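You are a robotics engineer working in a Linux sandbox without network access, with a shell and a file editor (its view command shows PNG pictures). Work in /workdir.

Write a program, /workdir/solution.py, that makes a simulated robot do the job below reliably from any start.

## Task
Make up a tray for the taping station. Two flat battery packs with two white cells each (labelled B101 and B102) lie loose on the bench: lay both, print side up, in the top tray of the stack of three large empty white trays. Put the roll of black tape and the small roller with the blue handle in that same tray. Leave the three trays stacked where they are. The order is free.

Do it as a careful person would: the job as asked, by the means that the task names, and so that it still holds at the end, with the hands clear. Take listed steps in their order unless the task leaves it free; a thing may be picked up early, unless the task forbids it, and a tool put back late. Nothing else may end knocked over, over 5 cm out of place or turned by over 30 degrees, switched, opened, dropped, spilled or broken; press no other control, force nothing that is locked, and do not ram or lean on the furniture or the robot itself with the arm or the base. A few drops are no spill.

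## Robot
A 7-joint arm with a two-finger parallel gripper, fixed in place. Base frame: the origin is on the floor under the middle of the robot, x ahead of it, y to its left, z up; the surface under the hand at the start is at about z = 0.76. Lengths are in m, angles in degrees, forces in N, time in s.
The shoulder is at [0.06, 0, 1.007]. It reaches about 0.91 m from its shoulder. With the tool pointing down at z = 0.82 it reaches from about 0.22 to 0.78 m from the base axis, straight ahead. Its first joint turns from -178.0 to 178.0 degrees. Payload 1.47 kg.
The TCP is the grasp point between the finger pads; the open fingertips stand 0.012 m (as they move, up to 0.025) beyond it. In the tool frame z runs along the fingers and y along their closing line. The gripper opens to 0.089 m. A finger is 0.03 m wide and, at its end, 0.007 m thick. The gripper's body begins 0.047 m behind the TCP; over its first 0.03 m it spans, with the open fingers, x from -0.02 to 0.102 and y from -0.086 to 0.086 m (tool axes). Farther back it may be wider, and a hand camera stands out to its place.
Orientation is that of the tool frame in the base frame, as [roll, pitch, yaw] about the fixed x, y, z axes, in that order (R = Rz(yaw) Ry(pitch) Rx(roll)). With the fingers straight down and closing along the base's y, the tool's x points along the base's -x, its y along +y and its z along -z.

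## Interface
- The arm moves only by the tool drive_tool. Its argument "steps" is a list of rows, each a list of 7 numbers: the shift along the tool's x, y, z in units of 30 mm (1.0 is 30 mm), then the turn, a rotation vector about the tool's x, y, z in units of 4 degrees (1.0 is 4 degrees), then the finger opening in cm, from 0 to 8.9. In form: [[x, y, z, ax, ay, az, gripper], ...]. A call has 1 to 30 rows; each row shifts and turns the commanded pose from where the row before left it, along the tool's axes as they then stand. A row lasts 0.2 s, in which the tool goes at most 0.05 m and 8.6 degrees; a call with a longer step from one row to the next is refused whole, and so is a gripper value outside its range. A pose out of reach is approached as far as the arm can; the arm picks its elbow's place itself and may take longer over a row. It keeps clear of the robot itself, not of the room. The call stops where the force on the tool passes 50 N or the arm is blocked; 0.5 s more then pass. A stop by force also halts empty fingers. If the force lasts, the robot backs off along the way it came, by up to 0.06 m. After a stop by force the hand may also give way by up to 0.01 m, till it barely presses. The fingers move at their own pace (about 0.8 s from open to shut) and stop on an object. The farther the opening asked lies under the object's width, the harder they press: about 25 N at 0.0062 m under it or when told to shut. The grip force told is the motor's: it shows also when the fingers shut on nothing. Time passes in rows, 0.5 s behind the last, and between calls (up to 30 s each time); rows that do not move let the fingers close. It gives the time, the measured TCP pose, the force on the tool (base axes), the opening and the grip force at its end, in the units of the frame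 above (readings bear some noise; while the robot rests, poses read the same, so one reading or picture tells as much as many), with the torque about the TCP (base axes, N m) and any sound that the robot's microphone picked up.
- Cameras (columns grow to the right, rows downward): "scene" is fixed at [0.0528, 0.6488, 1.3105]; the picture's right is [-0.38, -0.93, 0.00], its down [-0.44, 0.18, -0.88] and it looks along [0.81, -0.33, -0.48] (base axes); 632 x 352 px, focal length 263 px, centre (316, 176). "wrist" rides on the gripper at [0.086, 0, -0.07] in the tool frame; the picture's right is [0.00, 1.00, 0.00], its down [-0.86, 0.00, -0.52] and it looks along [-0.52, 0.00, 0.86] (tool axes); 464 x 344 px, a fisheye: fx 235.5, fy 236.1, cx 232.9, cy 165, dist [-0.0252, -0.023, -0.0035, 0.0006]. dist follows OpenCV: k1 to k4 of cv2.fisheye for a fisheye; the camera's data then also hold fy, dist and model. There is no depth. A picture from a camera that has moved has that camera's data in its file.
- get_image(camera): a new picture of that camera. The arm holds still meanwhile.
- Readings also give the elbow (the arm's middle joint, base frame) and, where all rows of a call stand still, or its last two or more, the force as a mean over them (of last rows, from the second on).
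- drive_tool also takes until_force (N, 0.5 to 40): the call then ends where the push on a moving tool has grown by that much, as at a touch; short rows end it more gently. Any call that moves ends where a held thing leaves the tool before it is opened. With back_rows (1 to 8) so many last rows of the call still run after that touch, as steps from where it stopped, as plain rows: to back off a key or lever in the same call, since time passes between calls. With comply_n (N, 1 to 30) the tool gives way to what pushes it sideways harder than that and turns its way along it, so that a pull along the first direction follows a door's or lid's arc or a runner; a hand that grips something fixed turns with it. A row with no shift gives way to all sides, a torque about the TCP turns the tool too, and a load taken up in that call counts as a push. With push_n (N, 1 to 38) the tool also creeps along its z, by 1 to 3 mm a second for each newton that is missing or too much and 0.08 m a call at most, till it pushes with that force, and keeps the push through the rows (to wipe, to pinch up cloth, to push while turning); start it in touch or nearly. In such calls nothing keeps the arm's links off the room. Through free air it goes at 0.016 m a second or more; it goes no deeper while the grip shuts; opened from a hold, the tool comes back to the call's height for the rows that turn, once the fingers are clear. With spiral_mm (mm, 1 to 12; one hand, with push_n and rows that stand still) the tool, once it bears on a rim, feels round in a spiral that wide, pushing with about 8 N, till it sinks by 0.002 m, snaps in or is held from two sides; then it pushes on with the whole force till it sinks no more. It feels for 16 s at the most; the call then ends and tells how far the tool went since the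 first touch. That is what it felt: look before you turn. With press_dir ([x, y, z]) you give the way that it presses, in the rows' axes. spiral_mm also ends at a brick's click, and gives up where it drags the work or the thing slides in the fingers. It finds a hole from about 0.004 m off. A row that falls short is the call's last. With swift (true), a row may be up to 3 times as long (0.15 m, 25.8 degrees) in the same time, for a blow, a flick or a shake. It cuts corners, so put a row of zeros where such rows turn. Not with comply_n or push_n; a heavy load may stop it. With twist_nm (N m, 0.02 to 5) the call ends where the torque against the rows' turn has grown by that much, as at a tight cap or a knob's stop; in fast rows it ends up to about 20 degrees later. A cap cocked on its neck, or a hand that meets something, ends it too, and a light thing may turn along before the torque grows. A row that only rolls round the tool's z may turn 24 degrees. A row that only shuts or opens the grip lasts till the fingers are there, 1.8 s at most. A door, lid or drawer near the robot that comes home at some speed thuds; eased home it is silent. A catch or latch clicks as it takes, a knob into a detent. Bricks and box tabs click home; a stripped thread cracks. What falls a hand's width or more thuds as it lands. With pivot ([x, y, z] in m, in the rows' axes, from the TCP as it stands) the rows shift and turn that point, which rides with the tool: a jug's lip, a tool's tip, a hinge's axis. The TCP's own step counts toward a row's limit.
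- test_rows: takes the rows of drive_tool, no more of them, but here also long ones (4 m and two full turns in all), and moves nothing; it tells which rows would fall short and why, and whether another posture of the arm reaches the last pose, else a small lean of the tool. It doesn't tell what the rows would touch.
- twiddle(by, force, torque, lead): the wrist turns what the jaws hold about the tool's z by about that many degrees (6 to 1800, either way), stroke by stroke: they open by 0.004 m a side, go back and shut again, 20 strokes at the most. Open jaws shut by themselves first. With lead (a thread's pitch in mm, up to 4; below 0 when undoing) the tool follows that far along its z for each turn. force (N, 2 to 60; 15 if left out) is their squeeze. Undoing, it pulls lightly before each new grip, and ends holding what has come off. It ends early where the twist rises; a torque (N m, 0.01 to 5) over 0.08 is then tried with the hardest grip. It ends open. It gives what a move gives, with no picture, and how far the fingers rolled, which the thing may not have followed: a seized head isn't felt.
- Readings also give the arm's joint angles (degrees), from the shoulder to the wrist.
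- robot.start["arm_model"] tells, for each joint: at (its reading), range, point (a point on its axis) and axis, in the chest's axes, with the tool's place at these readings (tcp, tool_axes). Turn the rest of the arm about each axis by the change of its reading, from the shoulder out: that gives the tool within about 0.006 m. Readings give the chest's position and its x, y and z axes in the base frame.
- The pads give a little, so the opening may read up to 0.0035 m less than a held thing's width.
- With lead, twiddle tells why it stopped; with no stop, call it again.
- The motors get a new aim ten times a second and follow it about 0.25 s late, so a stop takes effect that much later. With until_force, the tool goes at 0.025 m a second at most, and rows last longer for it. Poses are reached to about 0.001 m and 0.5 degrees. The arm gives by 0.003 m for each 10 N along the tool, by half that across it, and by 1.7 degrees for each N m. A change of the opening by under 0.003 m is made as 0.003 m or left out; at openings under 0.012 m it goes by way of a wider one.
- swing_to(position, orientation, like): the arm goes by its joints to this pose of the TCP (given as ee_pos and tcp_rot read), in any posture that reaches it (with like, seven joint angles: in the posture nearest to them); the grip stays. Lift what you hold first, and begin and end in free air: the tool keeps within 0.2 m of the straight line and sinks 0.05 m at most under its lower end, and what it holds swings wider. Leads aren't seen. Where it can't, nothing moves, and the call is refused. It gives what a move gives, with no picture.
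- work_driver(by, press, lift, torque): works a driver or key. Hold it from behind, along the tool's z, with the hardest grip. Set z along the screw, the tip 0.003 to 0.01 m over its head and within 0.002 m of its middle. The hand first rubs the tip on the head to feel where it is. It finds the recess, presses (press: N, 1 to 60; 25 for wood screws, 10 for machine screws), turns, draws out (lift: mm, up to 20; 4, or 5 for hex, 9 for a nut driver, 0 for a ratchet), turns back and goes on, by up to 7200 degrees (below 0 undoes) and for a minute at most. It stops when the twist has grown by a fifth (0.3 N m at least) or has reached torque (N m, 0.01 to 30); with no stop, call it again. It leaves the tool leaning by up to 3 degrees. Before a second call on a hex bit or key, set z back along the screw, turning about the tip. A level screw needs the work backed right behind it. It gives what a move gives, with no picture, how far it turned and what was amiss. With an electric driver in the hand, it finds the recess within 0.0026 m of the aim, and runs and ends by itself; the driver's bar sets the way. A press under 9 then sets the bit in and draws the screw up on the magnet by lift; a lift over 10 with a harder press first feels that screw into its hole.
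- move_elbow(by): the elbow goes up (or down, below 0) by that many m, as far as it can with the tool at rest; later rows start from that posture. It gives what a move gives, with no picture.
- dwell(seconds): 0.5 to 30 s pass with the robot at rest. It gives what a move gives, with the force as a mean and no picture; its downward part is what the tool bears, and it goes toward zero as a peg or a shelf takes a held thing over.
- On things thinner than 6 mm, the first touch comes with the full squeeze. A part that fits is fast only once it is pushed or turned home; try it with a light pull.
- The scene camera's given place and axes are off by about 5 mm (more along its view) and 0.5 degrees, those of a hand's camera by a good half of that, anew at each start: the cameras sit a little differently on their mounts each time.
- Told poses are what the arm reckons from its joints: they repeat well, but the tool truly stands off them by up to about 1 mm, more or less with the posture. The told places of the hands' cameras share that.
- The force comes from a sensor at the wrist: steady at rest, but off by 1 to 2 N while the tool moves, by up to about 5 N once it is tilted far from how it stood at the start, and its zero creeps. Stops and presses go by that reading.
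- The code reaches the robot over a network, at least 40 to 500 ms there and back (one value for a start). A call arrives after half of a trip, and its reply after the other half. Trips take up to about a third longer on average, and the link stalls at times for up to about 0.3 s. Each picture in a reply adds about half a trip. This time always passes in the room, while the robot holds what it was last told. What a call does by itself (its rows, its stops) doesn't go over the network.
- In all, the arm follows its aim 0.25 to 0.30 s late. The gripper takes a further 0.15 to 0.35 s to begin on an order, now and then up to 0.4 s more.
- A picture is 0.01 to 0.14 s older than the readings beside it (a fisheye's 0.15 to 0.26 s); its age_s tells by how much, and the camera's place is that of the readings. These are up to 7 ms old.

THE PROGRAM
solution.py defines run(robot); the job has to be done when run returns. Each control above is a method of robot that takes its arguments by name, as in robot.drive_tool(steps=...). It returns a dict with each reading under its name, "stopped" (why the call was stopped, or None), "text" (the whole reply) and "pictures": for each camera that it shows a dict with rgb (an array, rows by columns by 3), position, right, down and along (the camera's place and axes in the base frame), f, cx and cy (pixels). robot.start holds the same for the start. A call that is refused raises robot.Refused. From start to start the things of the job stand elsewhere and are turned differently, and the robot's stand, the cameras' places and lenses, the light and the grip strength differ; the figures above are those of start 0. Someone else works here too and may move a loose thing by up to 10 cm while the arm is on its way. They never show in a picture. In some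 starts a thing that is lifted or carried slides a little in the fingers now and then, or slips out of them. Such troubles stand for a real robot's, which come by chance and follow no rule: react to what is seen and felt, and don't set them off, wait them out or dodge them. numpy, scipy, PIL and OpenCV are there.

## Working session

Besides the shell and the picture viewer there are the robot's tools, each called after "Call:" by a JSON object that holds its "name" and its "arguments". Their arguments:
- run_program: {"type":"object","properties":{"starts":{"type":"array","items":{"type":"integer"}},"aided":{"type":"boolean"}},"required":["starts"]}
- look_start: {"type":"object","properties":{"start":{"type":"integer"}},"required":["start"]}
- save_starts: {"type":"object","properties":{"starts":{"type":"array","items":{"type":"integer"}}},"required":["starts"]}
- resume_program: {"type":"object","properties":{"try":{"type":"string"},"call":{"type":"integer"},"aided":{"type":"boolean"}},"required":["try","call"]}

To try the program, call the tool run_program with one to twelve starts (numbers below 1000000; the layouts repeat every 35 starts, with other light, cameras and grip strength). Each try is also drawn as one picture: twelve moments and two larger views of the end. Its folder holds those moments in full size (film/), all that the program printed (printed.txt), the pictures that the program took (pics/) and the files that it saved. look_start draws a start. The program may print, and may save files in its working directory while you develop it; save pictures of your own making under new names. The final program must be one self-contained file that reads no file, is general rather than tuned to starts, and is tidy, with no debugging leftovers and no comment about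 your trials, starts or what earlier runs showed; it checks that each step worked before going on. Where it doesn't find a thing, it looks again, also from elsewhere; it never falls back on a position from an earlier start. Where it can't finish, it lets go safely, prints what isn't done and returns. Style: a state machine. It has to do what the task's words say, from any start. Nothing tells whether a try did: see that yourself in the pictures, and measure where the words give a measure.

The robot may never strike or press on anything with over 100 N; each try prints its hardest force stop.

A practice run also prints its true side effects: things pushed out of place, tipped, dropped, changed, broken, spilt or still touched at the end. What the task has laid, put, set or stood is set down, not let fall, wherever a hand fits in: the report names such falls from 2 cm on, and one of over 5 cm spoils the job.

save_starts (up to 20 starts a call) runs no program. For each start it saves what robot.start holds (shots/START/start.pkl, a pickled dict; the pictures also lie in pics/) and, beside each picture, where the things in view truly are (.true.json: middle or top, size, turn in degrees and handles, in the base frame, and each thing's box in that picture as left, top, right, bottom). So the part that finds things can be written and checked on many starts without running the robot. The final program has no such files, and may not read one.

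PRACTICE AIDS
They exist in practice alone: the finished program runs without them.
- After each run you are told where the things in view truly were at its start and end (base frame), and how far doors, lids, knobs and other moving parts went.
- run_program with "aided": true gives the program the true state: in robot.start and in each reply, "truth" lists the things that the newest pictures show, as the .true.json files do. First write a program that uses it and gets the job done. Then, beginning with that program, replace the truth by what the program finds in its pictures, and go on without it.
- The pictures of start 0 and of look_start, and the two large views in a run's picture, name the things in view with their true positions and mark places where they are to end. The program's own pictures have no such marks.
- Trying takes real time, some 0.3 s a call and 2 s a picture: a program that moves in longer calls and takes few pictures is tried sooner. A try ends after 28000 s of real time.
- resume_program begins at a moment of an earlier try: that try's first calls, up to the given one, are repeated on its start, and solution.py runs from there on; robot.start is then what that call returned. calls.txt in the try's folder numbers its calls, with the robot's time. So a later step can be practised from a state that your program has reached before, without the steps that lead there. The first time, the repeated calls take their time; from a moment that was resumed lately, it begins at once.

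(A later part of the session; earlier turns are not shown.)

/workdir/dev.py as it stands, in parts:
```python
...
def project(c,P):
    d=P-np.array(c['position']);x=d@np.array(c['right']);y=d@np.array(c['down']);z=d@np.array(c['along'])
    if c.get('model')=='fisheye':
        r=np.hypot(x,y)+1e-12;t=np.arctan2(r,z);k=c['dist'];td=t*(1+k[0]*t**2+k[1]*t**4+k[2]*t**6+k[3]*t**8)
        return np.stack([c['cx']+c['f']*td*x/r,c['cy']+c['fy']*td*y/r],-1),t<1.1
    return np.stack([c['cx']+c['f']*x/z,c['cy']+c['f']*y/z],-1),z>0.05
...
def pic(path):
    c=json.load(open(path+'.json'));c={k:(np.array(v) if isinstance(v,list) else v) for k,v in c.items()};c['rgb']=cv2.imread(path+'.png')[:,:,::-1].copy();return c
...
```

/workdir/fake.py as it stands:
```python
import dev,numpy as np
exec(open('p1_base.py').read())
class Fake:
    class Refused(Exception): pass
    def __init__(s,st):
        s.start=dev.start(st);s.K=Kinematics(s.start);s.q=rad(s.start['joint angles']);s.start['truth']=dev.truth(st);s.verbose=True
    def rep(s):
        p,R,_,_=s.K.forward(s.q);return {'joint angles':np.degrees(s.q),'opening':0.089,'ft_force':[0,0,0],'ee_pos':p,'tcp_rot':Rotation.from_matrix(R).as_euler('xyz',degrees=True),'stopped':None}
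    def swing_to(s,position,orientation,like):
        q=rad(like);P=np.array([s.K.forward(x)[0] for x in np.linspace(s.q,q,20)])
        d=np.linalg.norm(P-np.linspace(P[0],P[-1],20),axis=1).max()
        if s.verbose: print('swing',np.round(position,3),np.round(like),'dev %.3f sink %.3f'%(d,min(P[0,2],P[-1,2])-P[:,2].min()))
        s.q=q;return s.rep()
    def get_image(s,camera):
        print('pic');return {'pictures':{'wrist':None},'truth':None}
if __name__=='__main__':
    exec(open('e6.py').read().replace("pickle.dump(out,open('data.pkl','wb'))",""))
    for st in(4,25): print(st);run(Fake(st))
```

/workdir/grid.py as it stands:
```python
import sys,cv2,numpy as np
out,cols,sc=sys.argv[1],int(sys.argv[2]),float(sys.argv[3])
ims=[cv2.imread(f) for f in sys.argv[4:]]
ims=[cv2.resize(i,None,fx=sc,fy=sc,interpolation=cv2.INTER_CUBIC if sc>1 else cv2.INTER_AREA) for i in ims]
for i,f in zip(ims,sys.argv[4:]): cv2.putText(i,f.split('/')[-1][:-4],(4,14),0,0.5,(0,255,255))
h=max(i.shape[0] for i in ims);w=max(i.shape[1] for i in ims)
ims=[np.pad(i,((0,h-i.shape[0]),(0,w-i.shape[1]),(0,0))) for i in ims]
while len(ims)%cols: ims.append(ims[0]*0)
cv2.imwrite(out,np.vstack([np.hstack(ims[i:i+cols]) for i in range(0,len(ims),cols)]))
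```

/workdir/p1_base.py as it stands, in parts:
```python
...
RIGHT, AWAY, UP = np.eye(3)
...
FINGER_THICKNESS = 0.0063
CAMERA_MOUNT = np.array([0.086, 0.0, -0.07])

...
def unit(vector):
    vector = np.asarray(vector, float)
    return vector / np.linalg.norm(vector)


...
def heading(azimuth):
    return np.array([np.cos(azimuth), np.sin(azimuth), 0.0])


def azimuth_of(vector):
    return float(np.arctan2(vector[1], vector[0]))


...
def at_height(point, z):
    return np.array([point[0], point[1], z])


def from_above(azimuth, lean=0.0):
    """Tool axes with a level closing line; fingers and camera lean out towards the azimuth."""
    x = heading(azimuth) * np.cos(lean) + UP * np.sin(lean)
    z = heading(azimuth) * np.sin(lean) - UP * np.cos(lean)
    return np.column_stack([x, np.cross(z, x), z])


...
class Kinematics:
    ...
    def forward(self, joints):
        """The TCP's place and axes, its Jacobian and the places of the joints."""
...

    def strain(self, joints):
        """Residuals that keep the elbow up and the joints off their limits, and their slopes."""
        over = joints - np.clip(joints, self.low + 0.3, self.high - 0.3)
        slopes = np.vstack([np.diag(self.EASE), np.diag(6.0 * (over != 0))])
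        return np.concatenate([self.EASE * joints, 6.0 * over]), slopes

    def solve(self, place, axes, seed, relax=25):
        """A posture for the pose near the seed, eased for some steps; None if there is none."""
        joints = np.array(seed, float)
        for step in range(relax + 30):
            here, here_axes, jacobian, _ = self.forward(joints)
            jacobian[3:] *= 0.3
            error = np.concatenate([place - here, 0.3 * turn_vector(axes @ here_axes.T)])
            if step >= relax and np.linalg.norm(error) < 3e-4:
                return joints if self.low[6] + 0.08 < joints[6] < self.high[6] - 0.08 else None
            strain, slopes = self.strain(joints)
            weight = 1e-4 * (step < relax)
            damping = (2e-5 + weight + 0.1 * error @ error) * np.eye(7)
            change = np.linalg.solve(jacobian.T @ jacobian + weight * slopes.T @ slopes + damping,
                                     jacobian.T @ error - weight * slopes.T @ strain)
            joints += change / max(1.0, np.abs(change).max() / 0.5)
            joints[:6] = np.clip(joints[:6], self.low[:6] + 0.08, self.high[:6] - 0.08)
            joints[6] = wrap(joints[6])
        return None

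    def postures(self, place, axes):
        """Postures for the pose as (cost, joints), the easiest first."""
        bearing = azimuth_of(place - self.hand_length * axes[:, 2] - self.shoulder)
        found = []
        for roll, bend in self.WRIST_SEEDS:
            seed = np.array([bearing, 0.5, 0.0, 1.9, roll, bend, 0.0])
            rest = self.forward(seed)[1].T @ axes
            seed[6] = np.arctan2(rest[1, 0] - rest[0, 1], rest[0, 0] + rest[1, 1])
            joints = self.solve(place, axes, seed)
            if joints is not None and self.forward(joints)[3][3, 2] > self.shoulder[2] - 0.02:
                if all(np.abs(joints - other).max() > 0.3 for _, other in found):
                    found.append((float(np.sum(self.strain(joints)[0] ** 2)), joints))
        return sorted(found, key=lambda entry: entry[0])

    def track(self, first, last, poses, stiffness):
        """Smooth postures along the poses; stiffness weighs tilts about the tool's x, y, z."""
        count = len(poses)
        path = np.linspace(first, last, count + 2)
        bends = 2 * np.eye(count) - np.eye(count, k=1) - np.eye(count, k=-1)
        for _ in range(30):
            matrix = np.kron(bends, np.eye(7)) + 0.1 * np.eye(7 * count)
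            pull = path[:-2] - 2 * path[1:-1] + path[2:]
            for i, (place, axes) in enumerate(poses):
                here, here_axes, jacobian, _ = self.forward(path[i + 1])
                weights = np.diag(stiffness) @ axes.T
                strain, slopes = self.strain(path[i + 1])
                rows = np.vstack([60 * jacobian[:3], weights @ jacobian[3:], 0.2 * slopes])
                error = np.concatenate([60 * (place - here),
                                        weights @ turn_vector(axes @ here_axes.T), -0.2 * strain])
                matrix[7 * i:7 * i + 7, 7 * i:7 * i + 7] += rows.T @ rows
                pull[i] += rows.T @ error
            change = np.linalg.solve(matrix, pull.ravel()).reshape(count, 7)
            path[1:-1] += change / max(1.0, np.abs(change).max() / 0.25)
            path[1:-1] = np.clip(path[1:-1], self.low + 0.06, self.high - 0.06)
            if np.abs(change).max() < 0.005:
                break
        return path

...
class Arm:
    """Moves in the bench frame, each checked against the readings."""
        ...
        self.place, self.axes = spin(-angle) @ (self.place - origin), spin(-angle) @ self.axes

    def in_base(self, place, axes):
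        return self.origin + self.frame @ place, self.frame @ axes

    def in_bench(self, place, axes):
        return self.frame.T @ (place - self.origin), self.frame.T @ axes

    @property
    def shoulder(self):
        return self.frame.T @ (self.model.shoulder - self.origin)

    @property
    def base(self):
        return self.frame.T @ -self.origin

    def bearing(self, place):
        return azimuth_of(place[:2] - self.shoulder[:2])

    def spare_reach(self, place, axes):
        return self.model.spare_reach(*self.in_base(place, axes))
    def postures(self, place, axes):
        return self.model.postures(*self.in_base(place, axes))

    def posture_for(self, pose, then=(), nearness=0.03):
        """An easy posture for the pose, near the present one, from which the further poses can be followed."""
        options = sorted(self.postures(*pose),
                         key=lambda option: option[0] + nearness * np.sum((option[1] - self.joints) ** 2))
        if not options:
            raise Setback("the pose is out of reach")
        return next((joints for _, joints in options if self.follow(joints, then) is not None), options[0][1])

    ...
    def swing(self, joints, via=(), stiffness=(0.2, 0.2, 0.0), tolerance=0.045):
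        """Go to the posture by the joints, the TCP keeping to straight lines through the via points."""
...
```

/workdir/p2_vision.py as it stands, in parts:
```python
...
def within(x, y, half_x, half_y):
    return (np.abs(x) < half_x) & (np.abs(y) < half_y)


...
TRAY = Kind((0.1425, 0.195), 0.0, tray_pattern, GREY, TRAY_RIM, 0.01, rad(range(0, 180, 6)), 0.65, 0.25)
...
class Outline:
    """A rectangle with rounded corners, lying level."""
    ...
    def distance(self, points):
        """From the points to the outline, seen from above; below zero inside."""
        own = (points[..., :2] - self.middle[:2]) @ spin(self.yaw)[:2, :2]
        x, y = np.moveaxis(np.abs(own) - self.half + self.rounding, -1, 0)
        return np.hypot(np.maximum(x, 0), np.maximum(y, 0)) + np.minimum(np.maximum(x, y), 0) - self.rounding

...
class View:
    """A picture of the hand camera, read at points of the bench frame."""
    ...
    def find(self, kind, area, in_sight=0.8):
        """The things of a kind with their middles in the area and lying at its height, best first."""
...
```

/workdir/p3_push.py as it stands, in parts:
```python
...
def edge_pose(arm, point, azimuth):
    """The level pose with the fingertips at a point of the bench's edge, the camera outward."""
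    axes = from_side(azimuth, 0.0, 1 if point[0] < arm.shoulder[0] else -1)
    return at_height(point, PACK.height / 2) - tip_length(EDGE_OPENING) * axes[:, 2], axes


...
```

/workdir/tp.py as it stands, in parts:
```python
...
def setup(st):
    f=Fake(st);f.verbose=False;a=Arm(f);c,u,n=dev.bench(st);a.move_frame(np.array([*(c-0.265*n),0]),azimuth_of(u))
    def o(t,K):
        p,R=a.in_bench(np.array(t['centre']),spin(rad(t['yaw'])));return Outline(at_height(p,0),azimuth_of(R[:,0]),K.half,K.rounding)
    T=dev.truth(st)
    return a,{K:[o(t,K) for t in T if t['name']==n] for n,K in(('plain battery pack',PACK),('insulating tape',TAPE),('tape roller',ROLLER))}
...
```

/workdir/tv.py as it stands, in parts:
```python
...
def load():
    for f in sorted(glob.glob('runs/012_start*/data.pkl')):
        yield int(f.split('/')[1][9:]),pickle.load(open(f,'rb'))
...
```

Call:
{"name": "run_program", "arguments": {"starts": [4,6], "aided": true}}

```text
start 4: the program crashed; ended at 0 s after 0 calls; force stops 0; side effects: none; picture: runs/016_start4/film.png
truly, at the start (base frame, m): plain battery pack middle [0.478, 0.371, 0.763], turned -167.0 degrees; large tray middle [0.665, -0.095, 0.794], turned -90.0 degrees; plain battery pack middle [0.563, -0.599, 0.763], turned 178.0 degrees; insulating tape middle [0.536, 0.127, 0.769], turned -69.0 degrees; tape roller middle [0.628, -0.338, 0.769], turned -89.0 degrees; large battery tray middle [0.665, -0.095, 0.781], turned -90.0 degrees; large battery tray middle [0.665, -0.095, 0.768], turned -90.0 degrees; tape strip middle [0.682, -0.272, 0.761], turned -89.0 degrees; tape strip middle [0.7, -0.271, 0.761], turned -89.0 degrees; tape strip middle [0.684, -0.342, 0.761], turned -89.0 degrees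; tape strip middle [0.718, -0.271, 0.761], turned -89.0 degrees; tape strip middle [0.702, -0.342, 0.761], turned -89.0 degrees; tape strip middle [0.736, -0.27, 0.761], turned -89.0 degrees; tape strip middle [0.72, -0.341, 0.761], turned -89.0 degrees; tape strip middle [0.754, -0.27, 0.761], turned -89.0 degrees; tape strip middle [0.738, -0.341, 0.761], turned -89.0 degrees
truly, at the end (base frame, m): plain battery pack middle [0.478, 0.371, 0.763], turned -167.0 degrees; large tray middle [0.665, -0.095, 0.794], turned -90.0 degrees; plain battery pack middle [0.563, -0.599, 0.763], turned 178.0 degrees; insulating tape middle [0.536, 0.127, 0.769], turned -69.0 degrees; tape roller middle [0.628, -0.338, 0.769], turned -89.0 degrees; large battery tray middle [0.665, -0.095, 0.781], turned -90.0 degrees; large battery tray middle [0.665, -0.095, 0.768], turned -90.0 degrees; tape strip middle [0.682, -0.272, 0.761], turned -89.0 degrees; tape strip middle [0.7, -0.271, 0.761], turned -89.0 degrees; tape strip middle [0.684, -0.342, 0.761], turned -89.0 degrees; tape strip middle [0.718, -0.271, 0.761], turned -89.0 degrees; tape strip middle [0.702, -0.342, 0.761], turned -89.0 degrees; tape strip middle [0.736, -0.27, 0.761], turned -89.0 degrees; tape strip middle [0.72, -0.341, 0.761], turned -89.0 degrees; tape strip middle [0.754, -0.27, 0.761], turned -89.0 degrees; tape strip middle [0.738, -0.341, 0.761], turned -89.0 degrees
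Traceback (most recent call last):
  File "solution.py", line 367, in run
    a.swing(a.posture_for((p,from_above(az,-0.9))))
            ~~~~~~~~~~~~~^^^^^^^^^^^^^^^^^^^^^^^^^
  File "solution.py", line 283, in posture_for
    raise Setback("the pose is out of reach")
<run_path>.Setback: the pose is out of reach

start 6: the program crashed; ended at 0 s after 0 calls; force stops 0; side effects: none; picture: runs/016_start6/film.png
truly, at the start (base frame, m): plain battery pack middle [0.567, 0.414, 0.763], turned -148.0 degrees; large tray middle [0.715, -0.045, 0.794], turned -90.0 degrees; plain battery pack middle [0.546, -0.307, 0.763], turned -170.0 degrees; insulating tape middle [0.532, 0.241, 0.769], turned 11.0 degrees; tape roller middle [0.666, -0.456, 0.769], turned 161.0 degrees; large battery tray middle [0.715, -0.045, 0.781], turned -90.0 degrees; large battery tray middle [0.715, -0.045, 0.768], turned -90.0 degrees; lead of pack b one zero two middle [0.537, 0.321, 0.762], turned to -0.9 degrees (shut 0.0, open 90.0); tape strip middle [0.732, -0.222, 0.761], turned -89.0 degrees; laid tape strip middle [0.502, -0.355, 0.766], turned -170.0 degrees; tape strip middle [0.75, -0.221, 0.761], turned -89.0 degrees; laid tape strip middle [0.544, 0.353, 0.766], turned -148.0 degrees; tape strip middle [0.768, -0.221, 0.761], turned -89.0 degrees; lead of pack b one zero one middle [0.484, -0.382, 0.762], turned to -0.9 degrees (shut 0.0, open 90.0); tape strip middle [0.786, -0.22, 0.761], turned -89.0 degrees
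truly, at the end (base frame, m): plain battery pack middle [0.567, 0.414, 0.763], turned -148.0 degrees; large tray middle [0.715, -0.045, 0.794], turned -90.0 degrees; plain battery pack middle [0.546, -0.307, 0.763], turned -170.0 degrees; insulating tape middle [0.532, 0.241, 0.769], turned 11.0 degrees; tape roller middle [0.666, -0.456, 0.769], turned 161.0 degrees; large battery tray middle [0.715, -0.045, 0.781], turned -90.0 degrees; large battery tray middle [0.715, -0.045, 0.768], turned -90.0 degrees; lead of pack b one zero two middle [0.537, 0.321, 0.762], turned to -0.9 degrees (shut 0.0, open 90.0); tape strip middle [0.732, -0.222, 0.761], turned -89.0 degrees; laid tape strip middle [0.502, -0.355, 0.766], turned -170.0 degrees; tape strip middle [0.75, -0.221, 0.761], turned -89.0 degrees; laid tape strip middle [0.544, 0.353, 0.766], turned -148.0 degrees; tape strip middle [0.768, -0.221, 0.761], turned -89.0 degrees; lead of pack b one zero one middle [0.484, -0.382, 0.762], turned to -0.9 degrees (shut 0.0, open 90.0); tape strip middle [0.786, -0.22, 0.761], turned -89.0 degrees
truly, parts that move: lead of pack b one zero two turns from 0 (shut) to 90 (open) degrees: -0.9 at the start, -0.9 to -0.9 on the way, -0.9 at the end; lead of pack b one zero one turns from 0 (shut) to 90 (open) degrees: -0.9 at the start, -0.9 to -0.9 on the way, -0.9 at the end
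Traceback (most recent call last):
  File "solution.py", line 367, in run
    a.swing(a.posture_for((p,from_above(az,-0.9))))
            ~~~~~~~~~~~~~^^^^^^^^^^^^^^^^^^^^^^^^^
  File "solution.py", line 283, in posture_for
    raise Setback("the pose is out of reach")
<run_path>.Setback: the pose is out of reach
```

```bash
cd /workdir && python3 grid.py v/a.png 3 1 $(ls runs/016_start*/pics/*wrist.png | grep -v 000_)
```

```text
Traceback (most recent call last):
  File "/workdir/grid.py", line 6, in <module>
    h=max(i.shape[0] for i in ims);w=max(i.shape[1] for i in ims)
ValueError: max() iterable argument is empty
```

View /workdir/v/a.png

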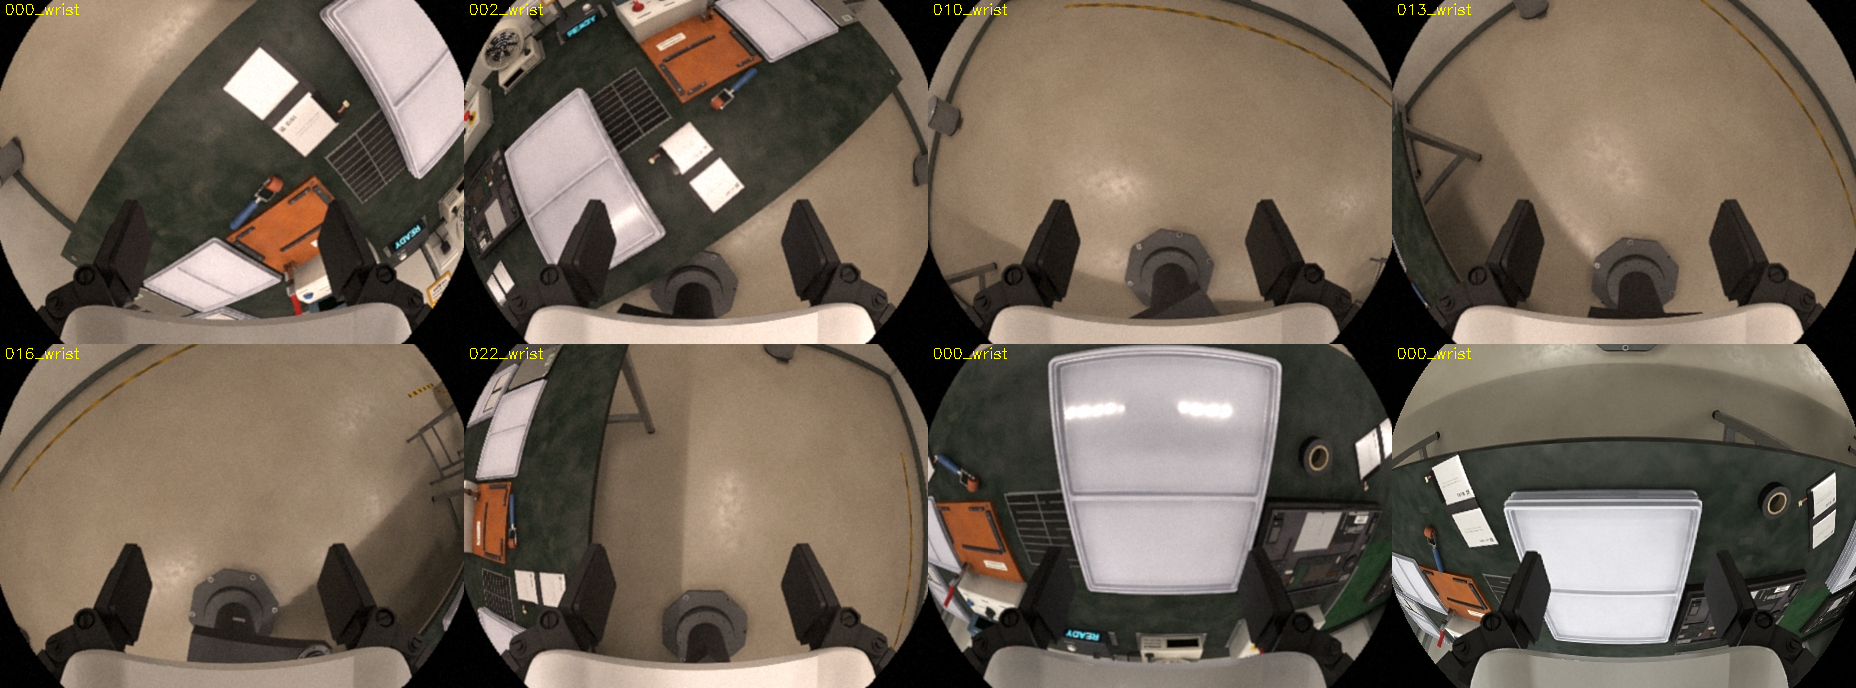

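```bash
cd /workdir && cat > e7.py <<'E'
def run(robot):
    a=Arm(robot)
    for az in(0,0.9,-0.9):
        p=at_height(a.shoulder,0.27)+0.42*heading(az)
        a.swing(a.posture_for((p,from_above(az,-0.7))))
        robot.get_image(camera='wrist')
E
python3 -c "
from fake import *
exec(open('e7.py').read());run(Fake(4))" | tail -2; cat p1_base.py e7.py > solution.py
```

```text
swing [ 0.321 -0.329  1.03 ] [-52.  25.  -0.  75.  -0. 120.  -0.] dev 0.007 sink 0.001
pic
```

Call:
{"name": "run_program", "arguments": {"starts": [4], "aided": true}}

```text
start 4: the program ran to its end; ended at 12 s after 8 calls; force stops 0; side effects: none; picture: runs/017_start4/film.png
truly, at the start (base frame, m): plain battery pack middle [0.478, 0.371, 0.763], turned -167.0 degrees; large tray middle [0.665, -0.095, 0.794], turned -90.0 degrees; plain battery pack middle [0.563, -0.599, 0.763], turned 178.0 degrees; insulating tape middle [0.536, 0.127, 0.769], turned -69.0 degrees; tape roller middle [0.628, -0.338, 0.769], turned -89.0 degrees; large battery tray middle [0.665, -0.095, 0.781], turned -90.0 degrees; large battery tray middle [0.665, -0.095, 0.768], turned -90.0 degrees; tape strip middle [0.682, -0.272, 0.761], turned -89.0 degrees; tape strip middle [0.7, -0.271, 0.761], turned -89.0 degrees; tape strip middle [0.684, -0.342, 0.761], turned -89.0 degrees; tape strip middle [0.718, -0.271, 0.761], turned -89.0 degrees; tape strip middle [0.702, -0.342, 0.761], turned -89.0 degrees; tape strip middle [0.736, -0.27, 0.761], turned -89.0 degrees; tape strip middle [0.72, -0.341, 0.761], turned -89.0 degrees; tape strip middle [0.754, -0.27, 0.761], turned -89.0 degrees; tape strip middle [0.738, -0.341, 0.761], turned -89.0 degrees
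truly, at the end (base frame, m): plain battery pack middle [0.478, 0.371, 0.763], turned -167.0 degrees; large tray middle [0.665, -0.095, 0.794], turned -90.0 degrees; plain battery pack middle [0.563, -0.599, 0.763], turned 178.0 degrees; insulating tape middle [0.536, 0.127, 0.769], turned -69.0 degrees; tape roller middle [0.628, -0.338, 0.769], turned -89.0 degrees
truly, parts that move: lead of pack b one zero two turns from 0 (shut) to 90 (open) degrees: -0.9 at the start, -0.9 to -0.9 on the way, -0.9 at the end; lead of pack b one zero seven turns from 0 (shut) to 90 (open) degrees: -0.4 at the start, -0.4 to -0.4 on the way, -0.4 at the end; roller wheel turns from 0 (shut) to 360 (open) degrees: -0 at the start, -0 to -0 on the way, -0 at the end
```

```bash
cd /workdir && python3 grid.py v/a.png 3 1 $(ls runs/017_start*/pics/*wrist.png | grep -v 000_)
```

```text
(no output)
```

View /workdir/v/a.png

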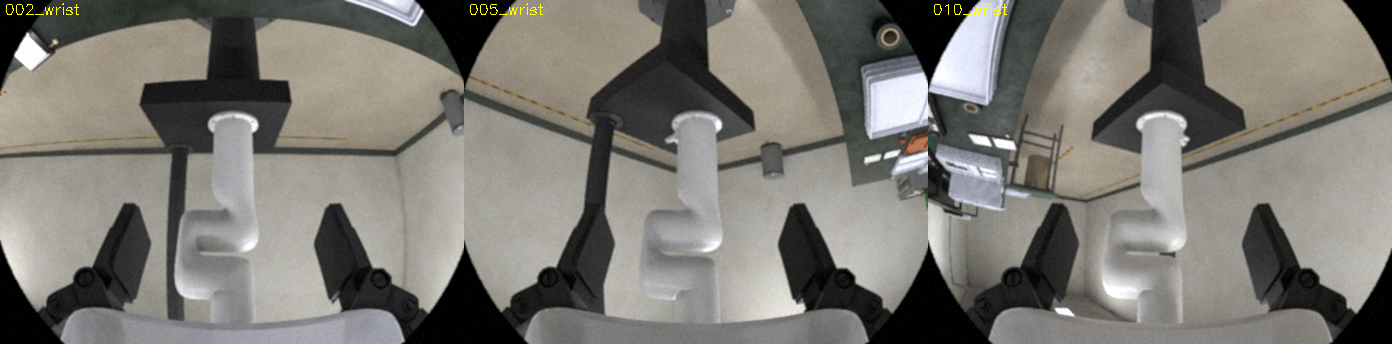

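Call:
{"name": "run_program", "arguments": {"starts": [33], "aided": true}}

```text
start 33: the program ran to its end; ended at 12 s after 9 calls; force stops 0; side effects: none; picture: runs/018_start33/film.png
truly, at the start (base frame, m): plain battery pack middle [0.035, 0.581, 0.763], turned -31.0 degrees; large tray middle [0.431, 0.439, 0.794], turned -45.0 degrees; plain battery pack middle [0.72, -0.01, 0.763], turned -48.0 degrees; insulating tape middle [0.07, 0.73, 0.769], turned -5.0 degrees; tape roller middle [0.612, 0.233, 0.769], turned -45.0 degrees; laid tape strip middle [0.1, 0.589, 0.766], turned -31.0 degrees; lead of pack b one zero two middle [0.131, 0.597, 0.762], turned to -0.9 degrees (shut 0.0, open 90.0); large battery tray middle [0.431, 0.439, 0.781], turned -45.0 degrees; large battery tray middle [0.431, 0.439, 0.768], turned -45.0 degrees
truly, at the end (base frame, m): plain battery pack middle [0.035, 0.581, 0.763], turned -31.0 degrees; large tray middle [0.431, 0.439, 0.794], turned -45.0 degrees; plain battery pack middle [0.72, -0.01, 0.763], turned -48.0 degrees; insulating tape middle [0.07, 0.73, 0.769], turned -5.0 degrees; tape roller middle [0.612, 0.233, 0.769], turned -45.0 degrees
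truly, parts that move: lead of pack b one zero two turns from 0 (shut) to 90 (open) degrees: -0.9 at the start, -0.9 to -0.9 on the way, -0.9 at the end; roller wheel turns from 0 (shut) to 360 (open) degrees: -0 at the start, -0 to -0 on the way, -0 at the end
```

```bash
cd /workdir && python3 - <<'E'
import dev,numpy as np
from scipy.optimize import least_squares
C=[dev.pic(f'runs/017_start4/pics/{n}_wrist') for n in('002','005','010')]
for name,obs in dict(mast={0:(181,149),1:(142,118)},cornerFL={0:(141,104),1:(203,60)},cornerFR={0:(291,101),2:(236,84),1:(290,130)}).items():
    r=least_squares(lambda P:np.concatenate([dev.project(C[i],P)[0]-o for i,o in obs.items()]),[0,0,.7]);print(name,r.x.round(3),r.fun.round(1))
E
python3 grid.py v/a.png 3 0.6 $(ls runs/018_start*/pics/*wrist.png | grep -v 000_)
```

```text
mast [-0.105  0.17   0.733] [-0.3 -1.1 -0.2  0.9]
cornerFL [0.163 0.212 0.734] [-0.1 -0.3 -0.1  0.2]
cornerFR [ 0.158 -0.131  0.733] [-0.1  1.4 -0.7 -1.4 -0.6  0.1]
```

View /workdir/v/a.png

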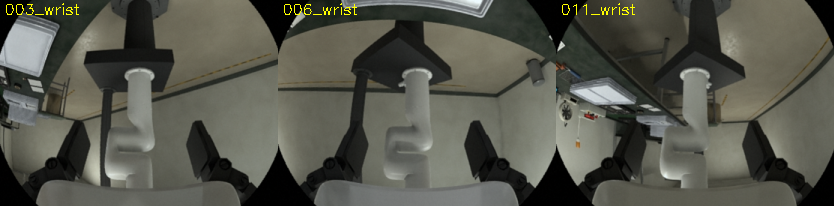

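```bash
cd /workdir && python3 - <<'E'
s=open('p1_base.py').read()
s=s.replace('''    def strain(self, joints):
        """Residuals that keep the elbow up and the joints off their limits, and their slopes."""
        over = joints - np.clip(joints, self.low + 0.3, self.high - 0.3)
        slopes = np.vstack([np.diag(self.EASE), np.diag(6.0 * (over != 0))])
        return np.concatenate([self.EASE * joints, 6.0 * over]), slopes
''','''    def mast_gap(self, places):
        """The forearm's point nearest to the mast, and the level vector from the mast to it."""
        elbow, wrist = places[[3, 5]]
        level = at_height(wrist - elbow, 0.0)
        point = elbow + (wrist - elbow) * np.clip((MAST - elbow) @ level / (level @ level + 1e-9), 0, 1)
        return point, at_height(point - MAST, 0.0)

    def strain(self, joints, jacobian, places):
        """Residuals that keep the elbow up, the joints off their limits and the arm off the mast; their slopes."""
        over = joints - np.clip(joints, self.low + 0.3, self.high - 0.3)
        point, gap = self.mast_gap(places)
        close = min(np.linalg.norm(gap) - 0.17, 0.0)
        widening = (np.arange(7) < 4) * (np.cross(jacobian[3:].T, point - places) @ unit(gap)) if close else np.zeros(7)
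        slopes = np.vstack([np.diag(self.EASE), np.diag(6.0 * (over != 0)), 30 * widening])
        return np.concatenate([self.EASE * joints, 6.0 * over, [30 * close]]), slopes
''')
s=s.replace('''            here, here_axes, jacobian, _ = self.forward(joints)
            jacobian[3:] *= 0.3
''','''            here, here_axes, jacobian, places = self.forward(joints)
            strain, slopes = self.strain(joints, jacobian, places)
            jacobian[3:] *= 0.3
''')
s=s.replace('''                return joints if self.low[6] + 0.08 < joints[6] < self.high[6] - 0.08 else None
            strain, slopes = self.strain(joints)
''','''                free = np.linalg.norm(self.mast_gap(places)[1]) > 0.12
                return joints if free and self.low[6] + 0.08 < joints[6] < self.high[6] - 0.08 else None
''')
s=s.replace('''            seed = np.array([bearing, 0.5,''','''            seed = np.array([min(bearing, 1.5), 0.5,''')
s=s.replace("np.sum(self.strain(joints)[0] ** 2)","np.sum(self.strain(joints, *self.forward(joints)[2:])[0] ** 2)")
s=s.replace('''                here, here_axes, jacobian, _ = self.forward(path[i + 1])''','''                here, here_axes, jacobian, places = self.forward(path[i + 1])''').replace("self.strain(path[i + 1])","self.strain(path[i + 1], jacobian, places)")
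s=s.replace("CAMERA_MOUNT =","MAST = np.array([-0.105, 0.17, 0.0])\nCAMERA_MOUNT =")
s=s.replace('''    @property
    def base(self):
        return self.frame.T @ -self.origin

''','')
open('p1_base.py','w').write(s)
E
cat > t3.py <<'E'
from tp import *
seen=set()
for st in range(35):
    a,T=setup(st);key=tuple(a.shoulder.round(2)[:2])
    if key in seen: continue
    seen.add(key);p,R=a.in_bench(np.array([0.01,0.04,0.76]),np.eye(3));plate=Outline(p,azimuth_of(R[:,0]),(0.15,0.17));s='';t0=time.time()
    for u in np.arange(-0.7,0.71,0.04):
        if abs(u)<0.2: continue
        e=edge_pose(a,np.array([u,-0.07,0]),np.pi/2)
        if plate.distance(np.linspace(e[0],e[0]-0.3*AWAY,7)).min()<0.08: s+='#';continue
        Q=a.postures(*e);s+=str(min(9,int(Q[0][0]*2))) if Q else '.'
        if abs(u+.22)<.01: s+=' '
    print(st,key,s,round(time.time()-t0,1))
E
python3 t3.py | sed 's/np.float64//g'
cat > tw.py <<'E'
import pickle,glob,sys,time
exec(open('p1_base.py').read());exec(open('p2_vision.py').read())
class VA:
    def __init__(s,d): s.__dict__.update(d)
    in_bench=Arm.in_bench
def views(run):
    for d in pickle.load(open(run+'/views.pkl','rb')):
        a=VA(d);yield a,View(d['pic'],a,d['offset'],d['white'])
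LOG=[]
_r=View._refine
def _ref(s,*a):
    r=_r(s,*a);LOG.append((r[0].middle[:2].round(3).tolist(),*[round(float(x),2) for x in r[1:]]));return r
View._refine=_ref
E
python3 - <<'E'
import os;os.chdir('/workdir')
import sys;sys.path.insert(0,'.')
from tw import *
import dataclasses
RIM=dataclasses.replace(TRAY,pattern=lambda x,y,_:np.select([within(x,y,.112,.164),within(x, y, 0.136, 0.188), within(x, y, 0.16, 0.212)], [np.nan,1.0, 0.0], np.nan),likeness=0.5)
for r in sorted(glob.glob('runs/01[45]_*')):
    V=list(views(r));a,v=V[0]
    for K in(TRAY,RIM):
        LOG.clear();v.find(K,Outline(at_height(v.place,0),0,(.6,.6)),0.7);print(r,LOG[:2],end=' ')
        if len(V)>20: LOG.clear();V[-1][1].find(K,Outline(0.26*AWAY,0,(.11,.11)),0.6);print('END',LOG[:1],end='')
        print()
E
```

```text
0 ((-0.09), (-0.34)) 11111111#####111111111.... 0.7
1 ((-0.1), (-0.44)) 11111111#####111111111.... 0.7
2 ((-0.04), (-0.39)) .111111111###1111111111... 0.7
5 ((-0.05), (-0.34)) 1111111111###1111111111... 0.7
7 ((-0.1), (-0.39)) 11111111#####111111111.... 0.6
8 ((-0.09), (-0.39)) 11111111#####111111111.... 0.6
9 ((-0.1), (-0.41)) 544446#######111111111.... 0.6
11 ((-0.14), (-0.34)) 1111111######11111111..... 0.6
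13 ((-0.04), (-0.34)) 1111111111###1111111111... 0.7
14 ((-0.1), (-0.46)) 4333334######111111111.... 0.7
15 ((-0.15), (-0.39)) 1111111######11111111..... 0.6
16 ((-0.1), (-0.34)) 11111111#####111111111.... 0.6
18 ((-0.1), (-0.36)) 76567.#######111111111.... 0.6
19 ((-0.14), (-0.39)) 1111111######11111111..... 0.6
22 ((-0.04), (-0.44)) .111111111###1111111111... 0.7
25 ((0.11), (-0.19)) .....11111112 ###0000000000 0.8
29 ((-0.0), (-0.26)) ..5455655#####0000000000.. 0.6
33 ((0.05), (-0.31)) ....5567.6#####11111111100 0.6
34 ((-0.09), (-0.44)) 11111111#####111111111.... 0.7
runs/014_start0 [([0.664, -0.091], 0.93, 0.66, 0.92), ([0.621, 0.664], 0.51, 0.34, 1.0)] END [([0.0, 0.264], 0.7, 0.57, 0.92)]
runs/014_start0 [([0.664, -0.091], 0.91, 0.56, 0.87), ([0.864, -0.529], 0.56, 0.26, 0.73)] END [([-0.0, 0.264], 0.91, 0.54, 0.81)]
runs/015_start14 [([0.646, 0.437], 0.87, 0.55, 1.0)] END [([0.001, 0.261], 0.69, 0.59, 0.91)]
runs/015_start14 [([0.646, 0.437], 0.79, 0.48, 1.0)] END [([-0.0, 0.262], 0.9, 0.55, 0.81)]
runs/015_start19 [([0.719, -0.142], 0.88, 0.55, 0.98), ([0.671, 0.627], 0.52, 0.36, 1.0)] END [([0.001, 0.261], 0.7, 0.57, 0.91)]
runs/015_start19 [([0.719, -0.14], 0.81, 0.49, 0.96), ([0.668, 0.66], 0.55, 0.27, 1.0)] END [([0.0, 0.263], 0.88, 0.55, 0.8)]
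runs/015_start25 [([0.517, 0.106], 0.93, 0.61, 0.84)] END [([-0.0, 0.262], 0.7, 0.6, 0.91)]
runs/015_start25 [([0.518, 0.106], 0.92, 0.53, 0.68), ([0.703, -0.352], 0.45, 0.24, 1.0)] END [([-0.0, 0.263], 0.89, 0.55, 0.8)]
runs/015_start29 [([0.447, 0.368], 0.86, 0.47, 0.72), ([1.043, -0.059], 0.8, 0.5, 0.65)] 
runs/015_start29 [([0.447, 0.368], 0.79, 0.41, 0.75)] 
```

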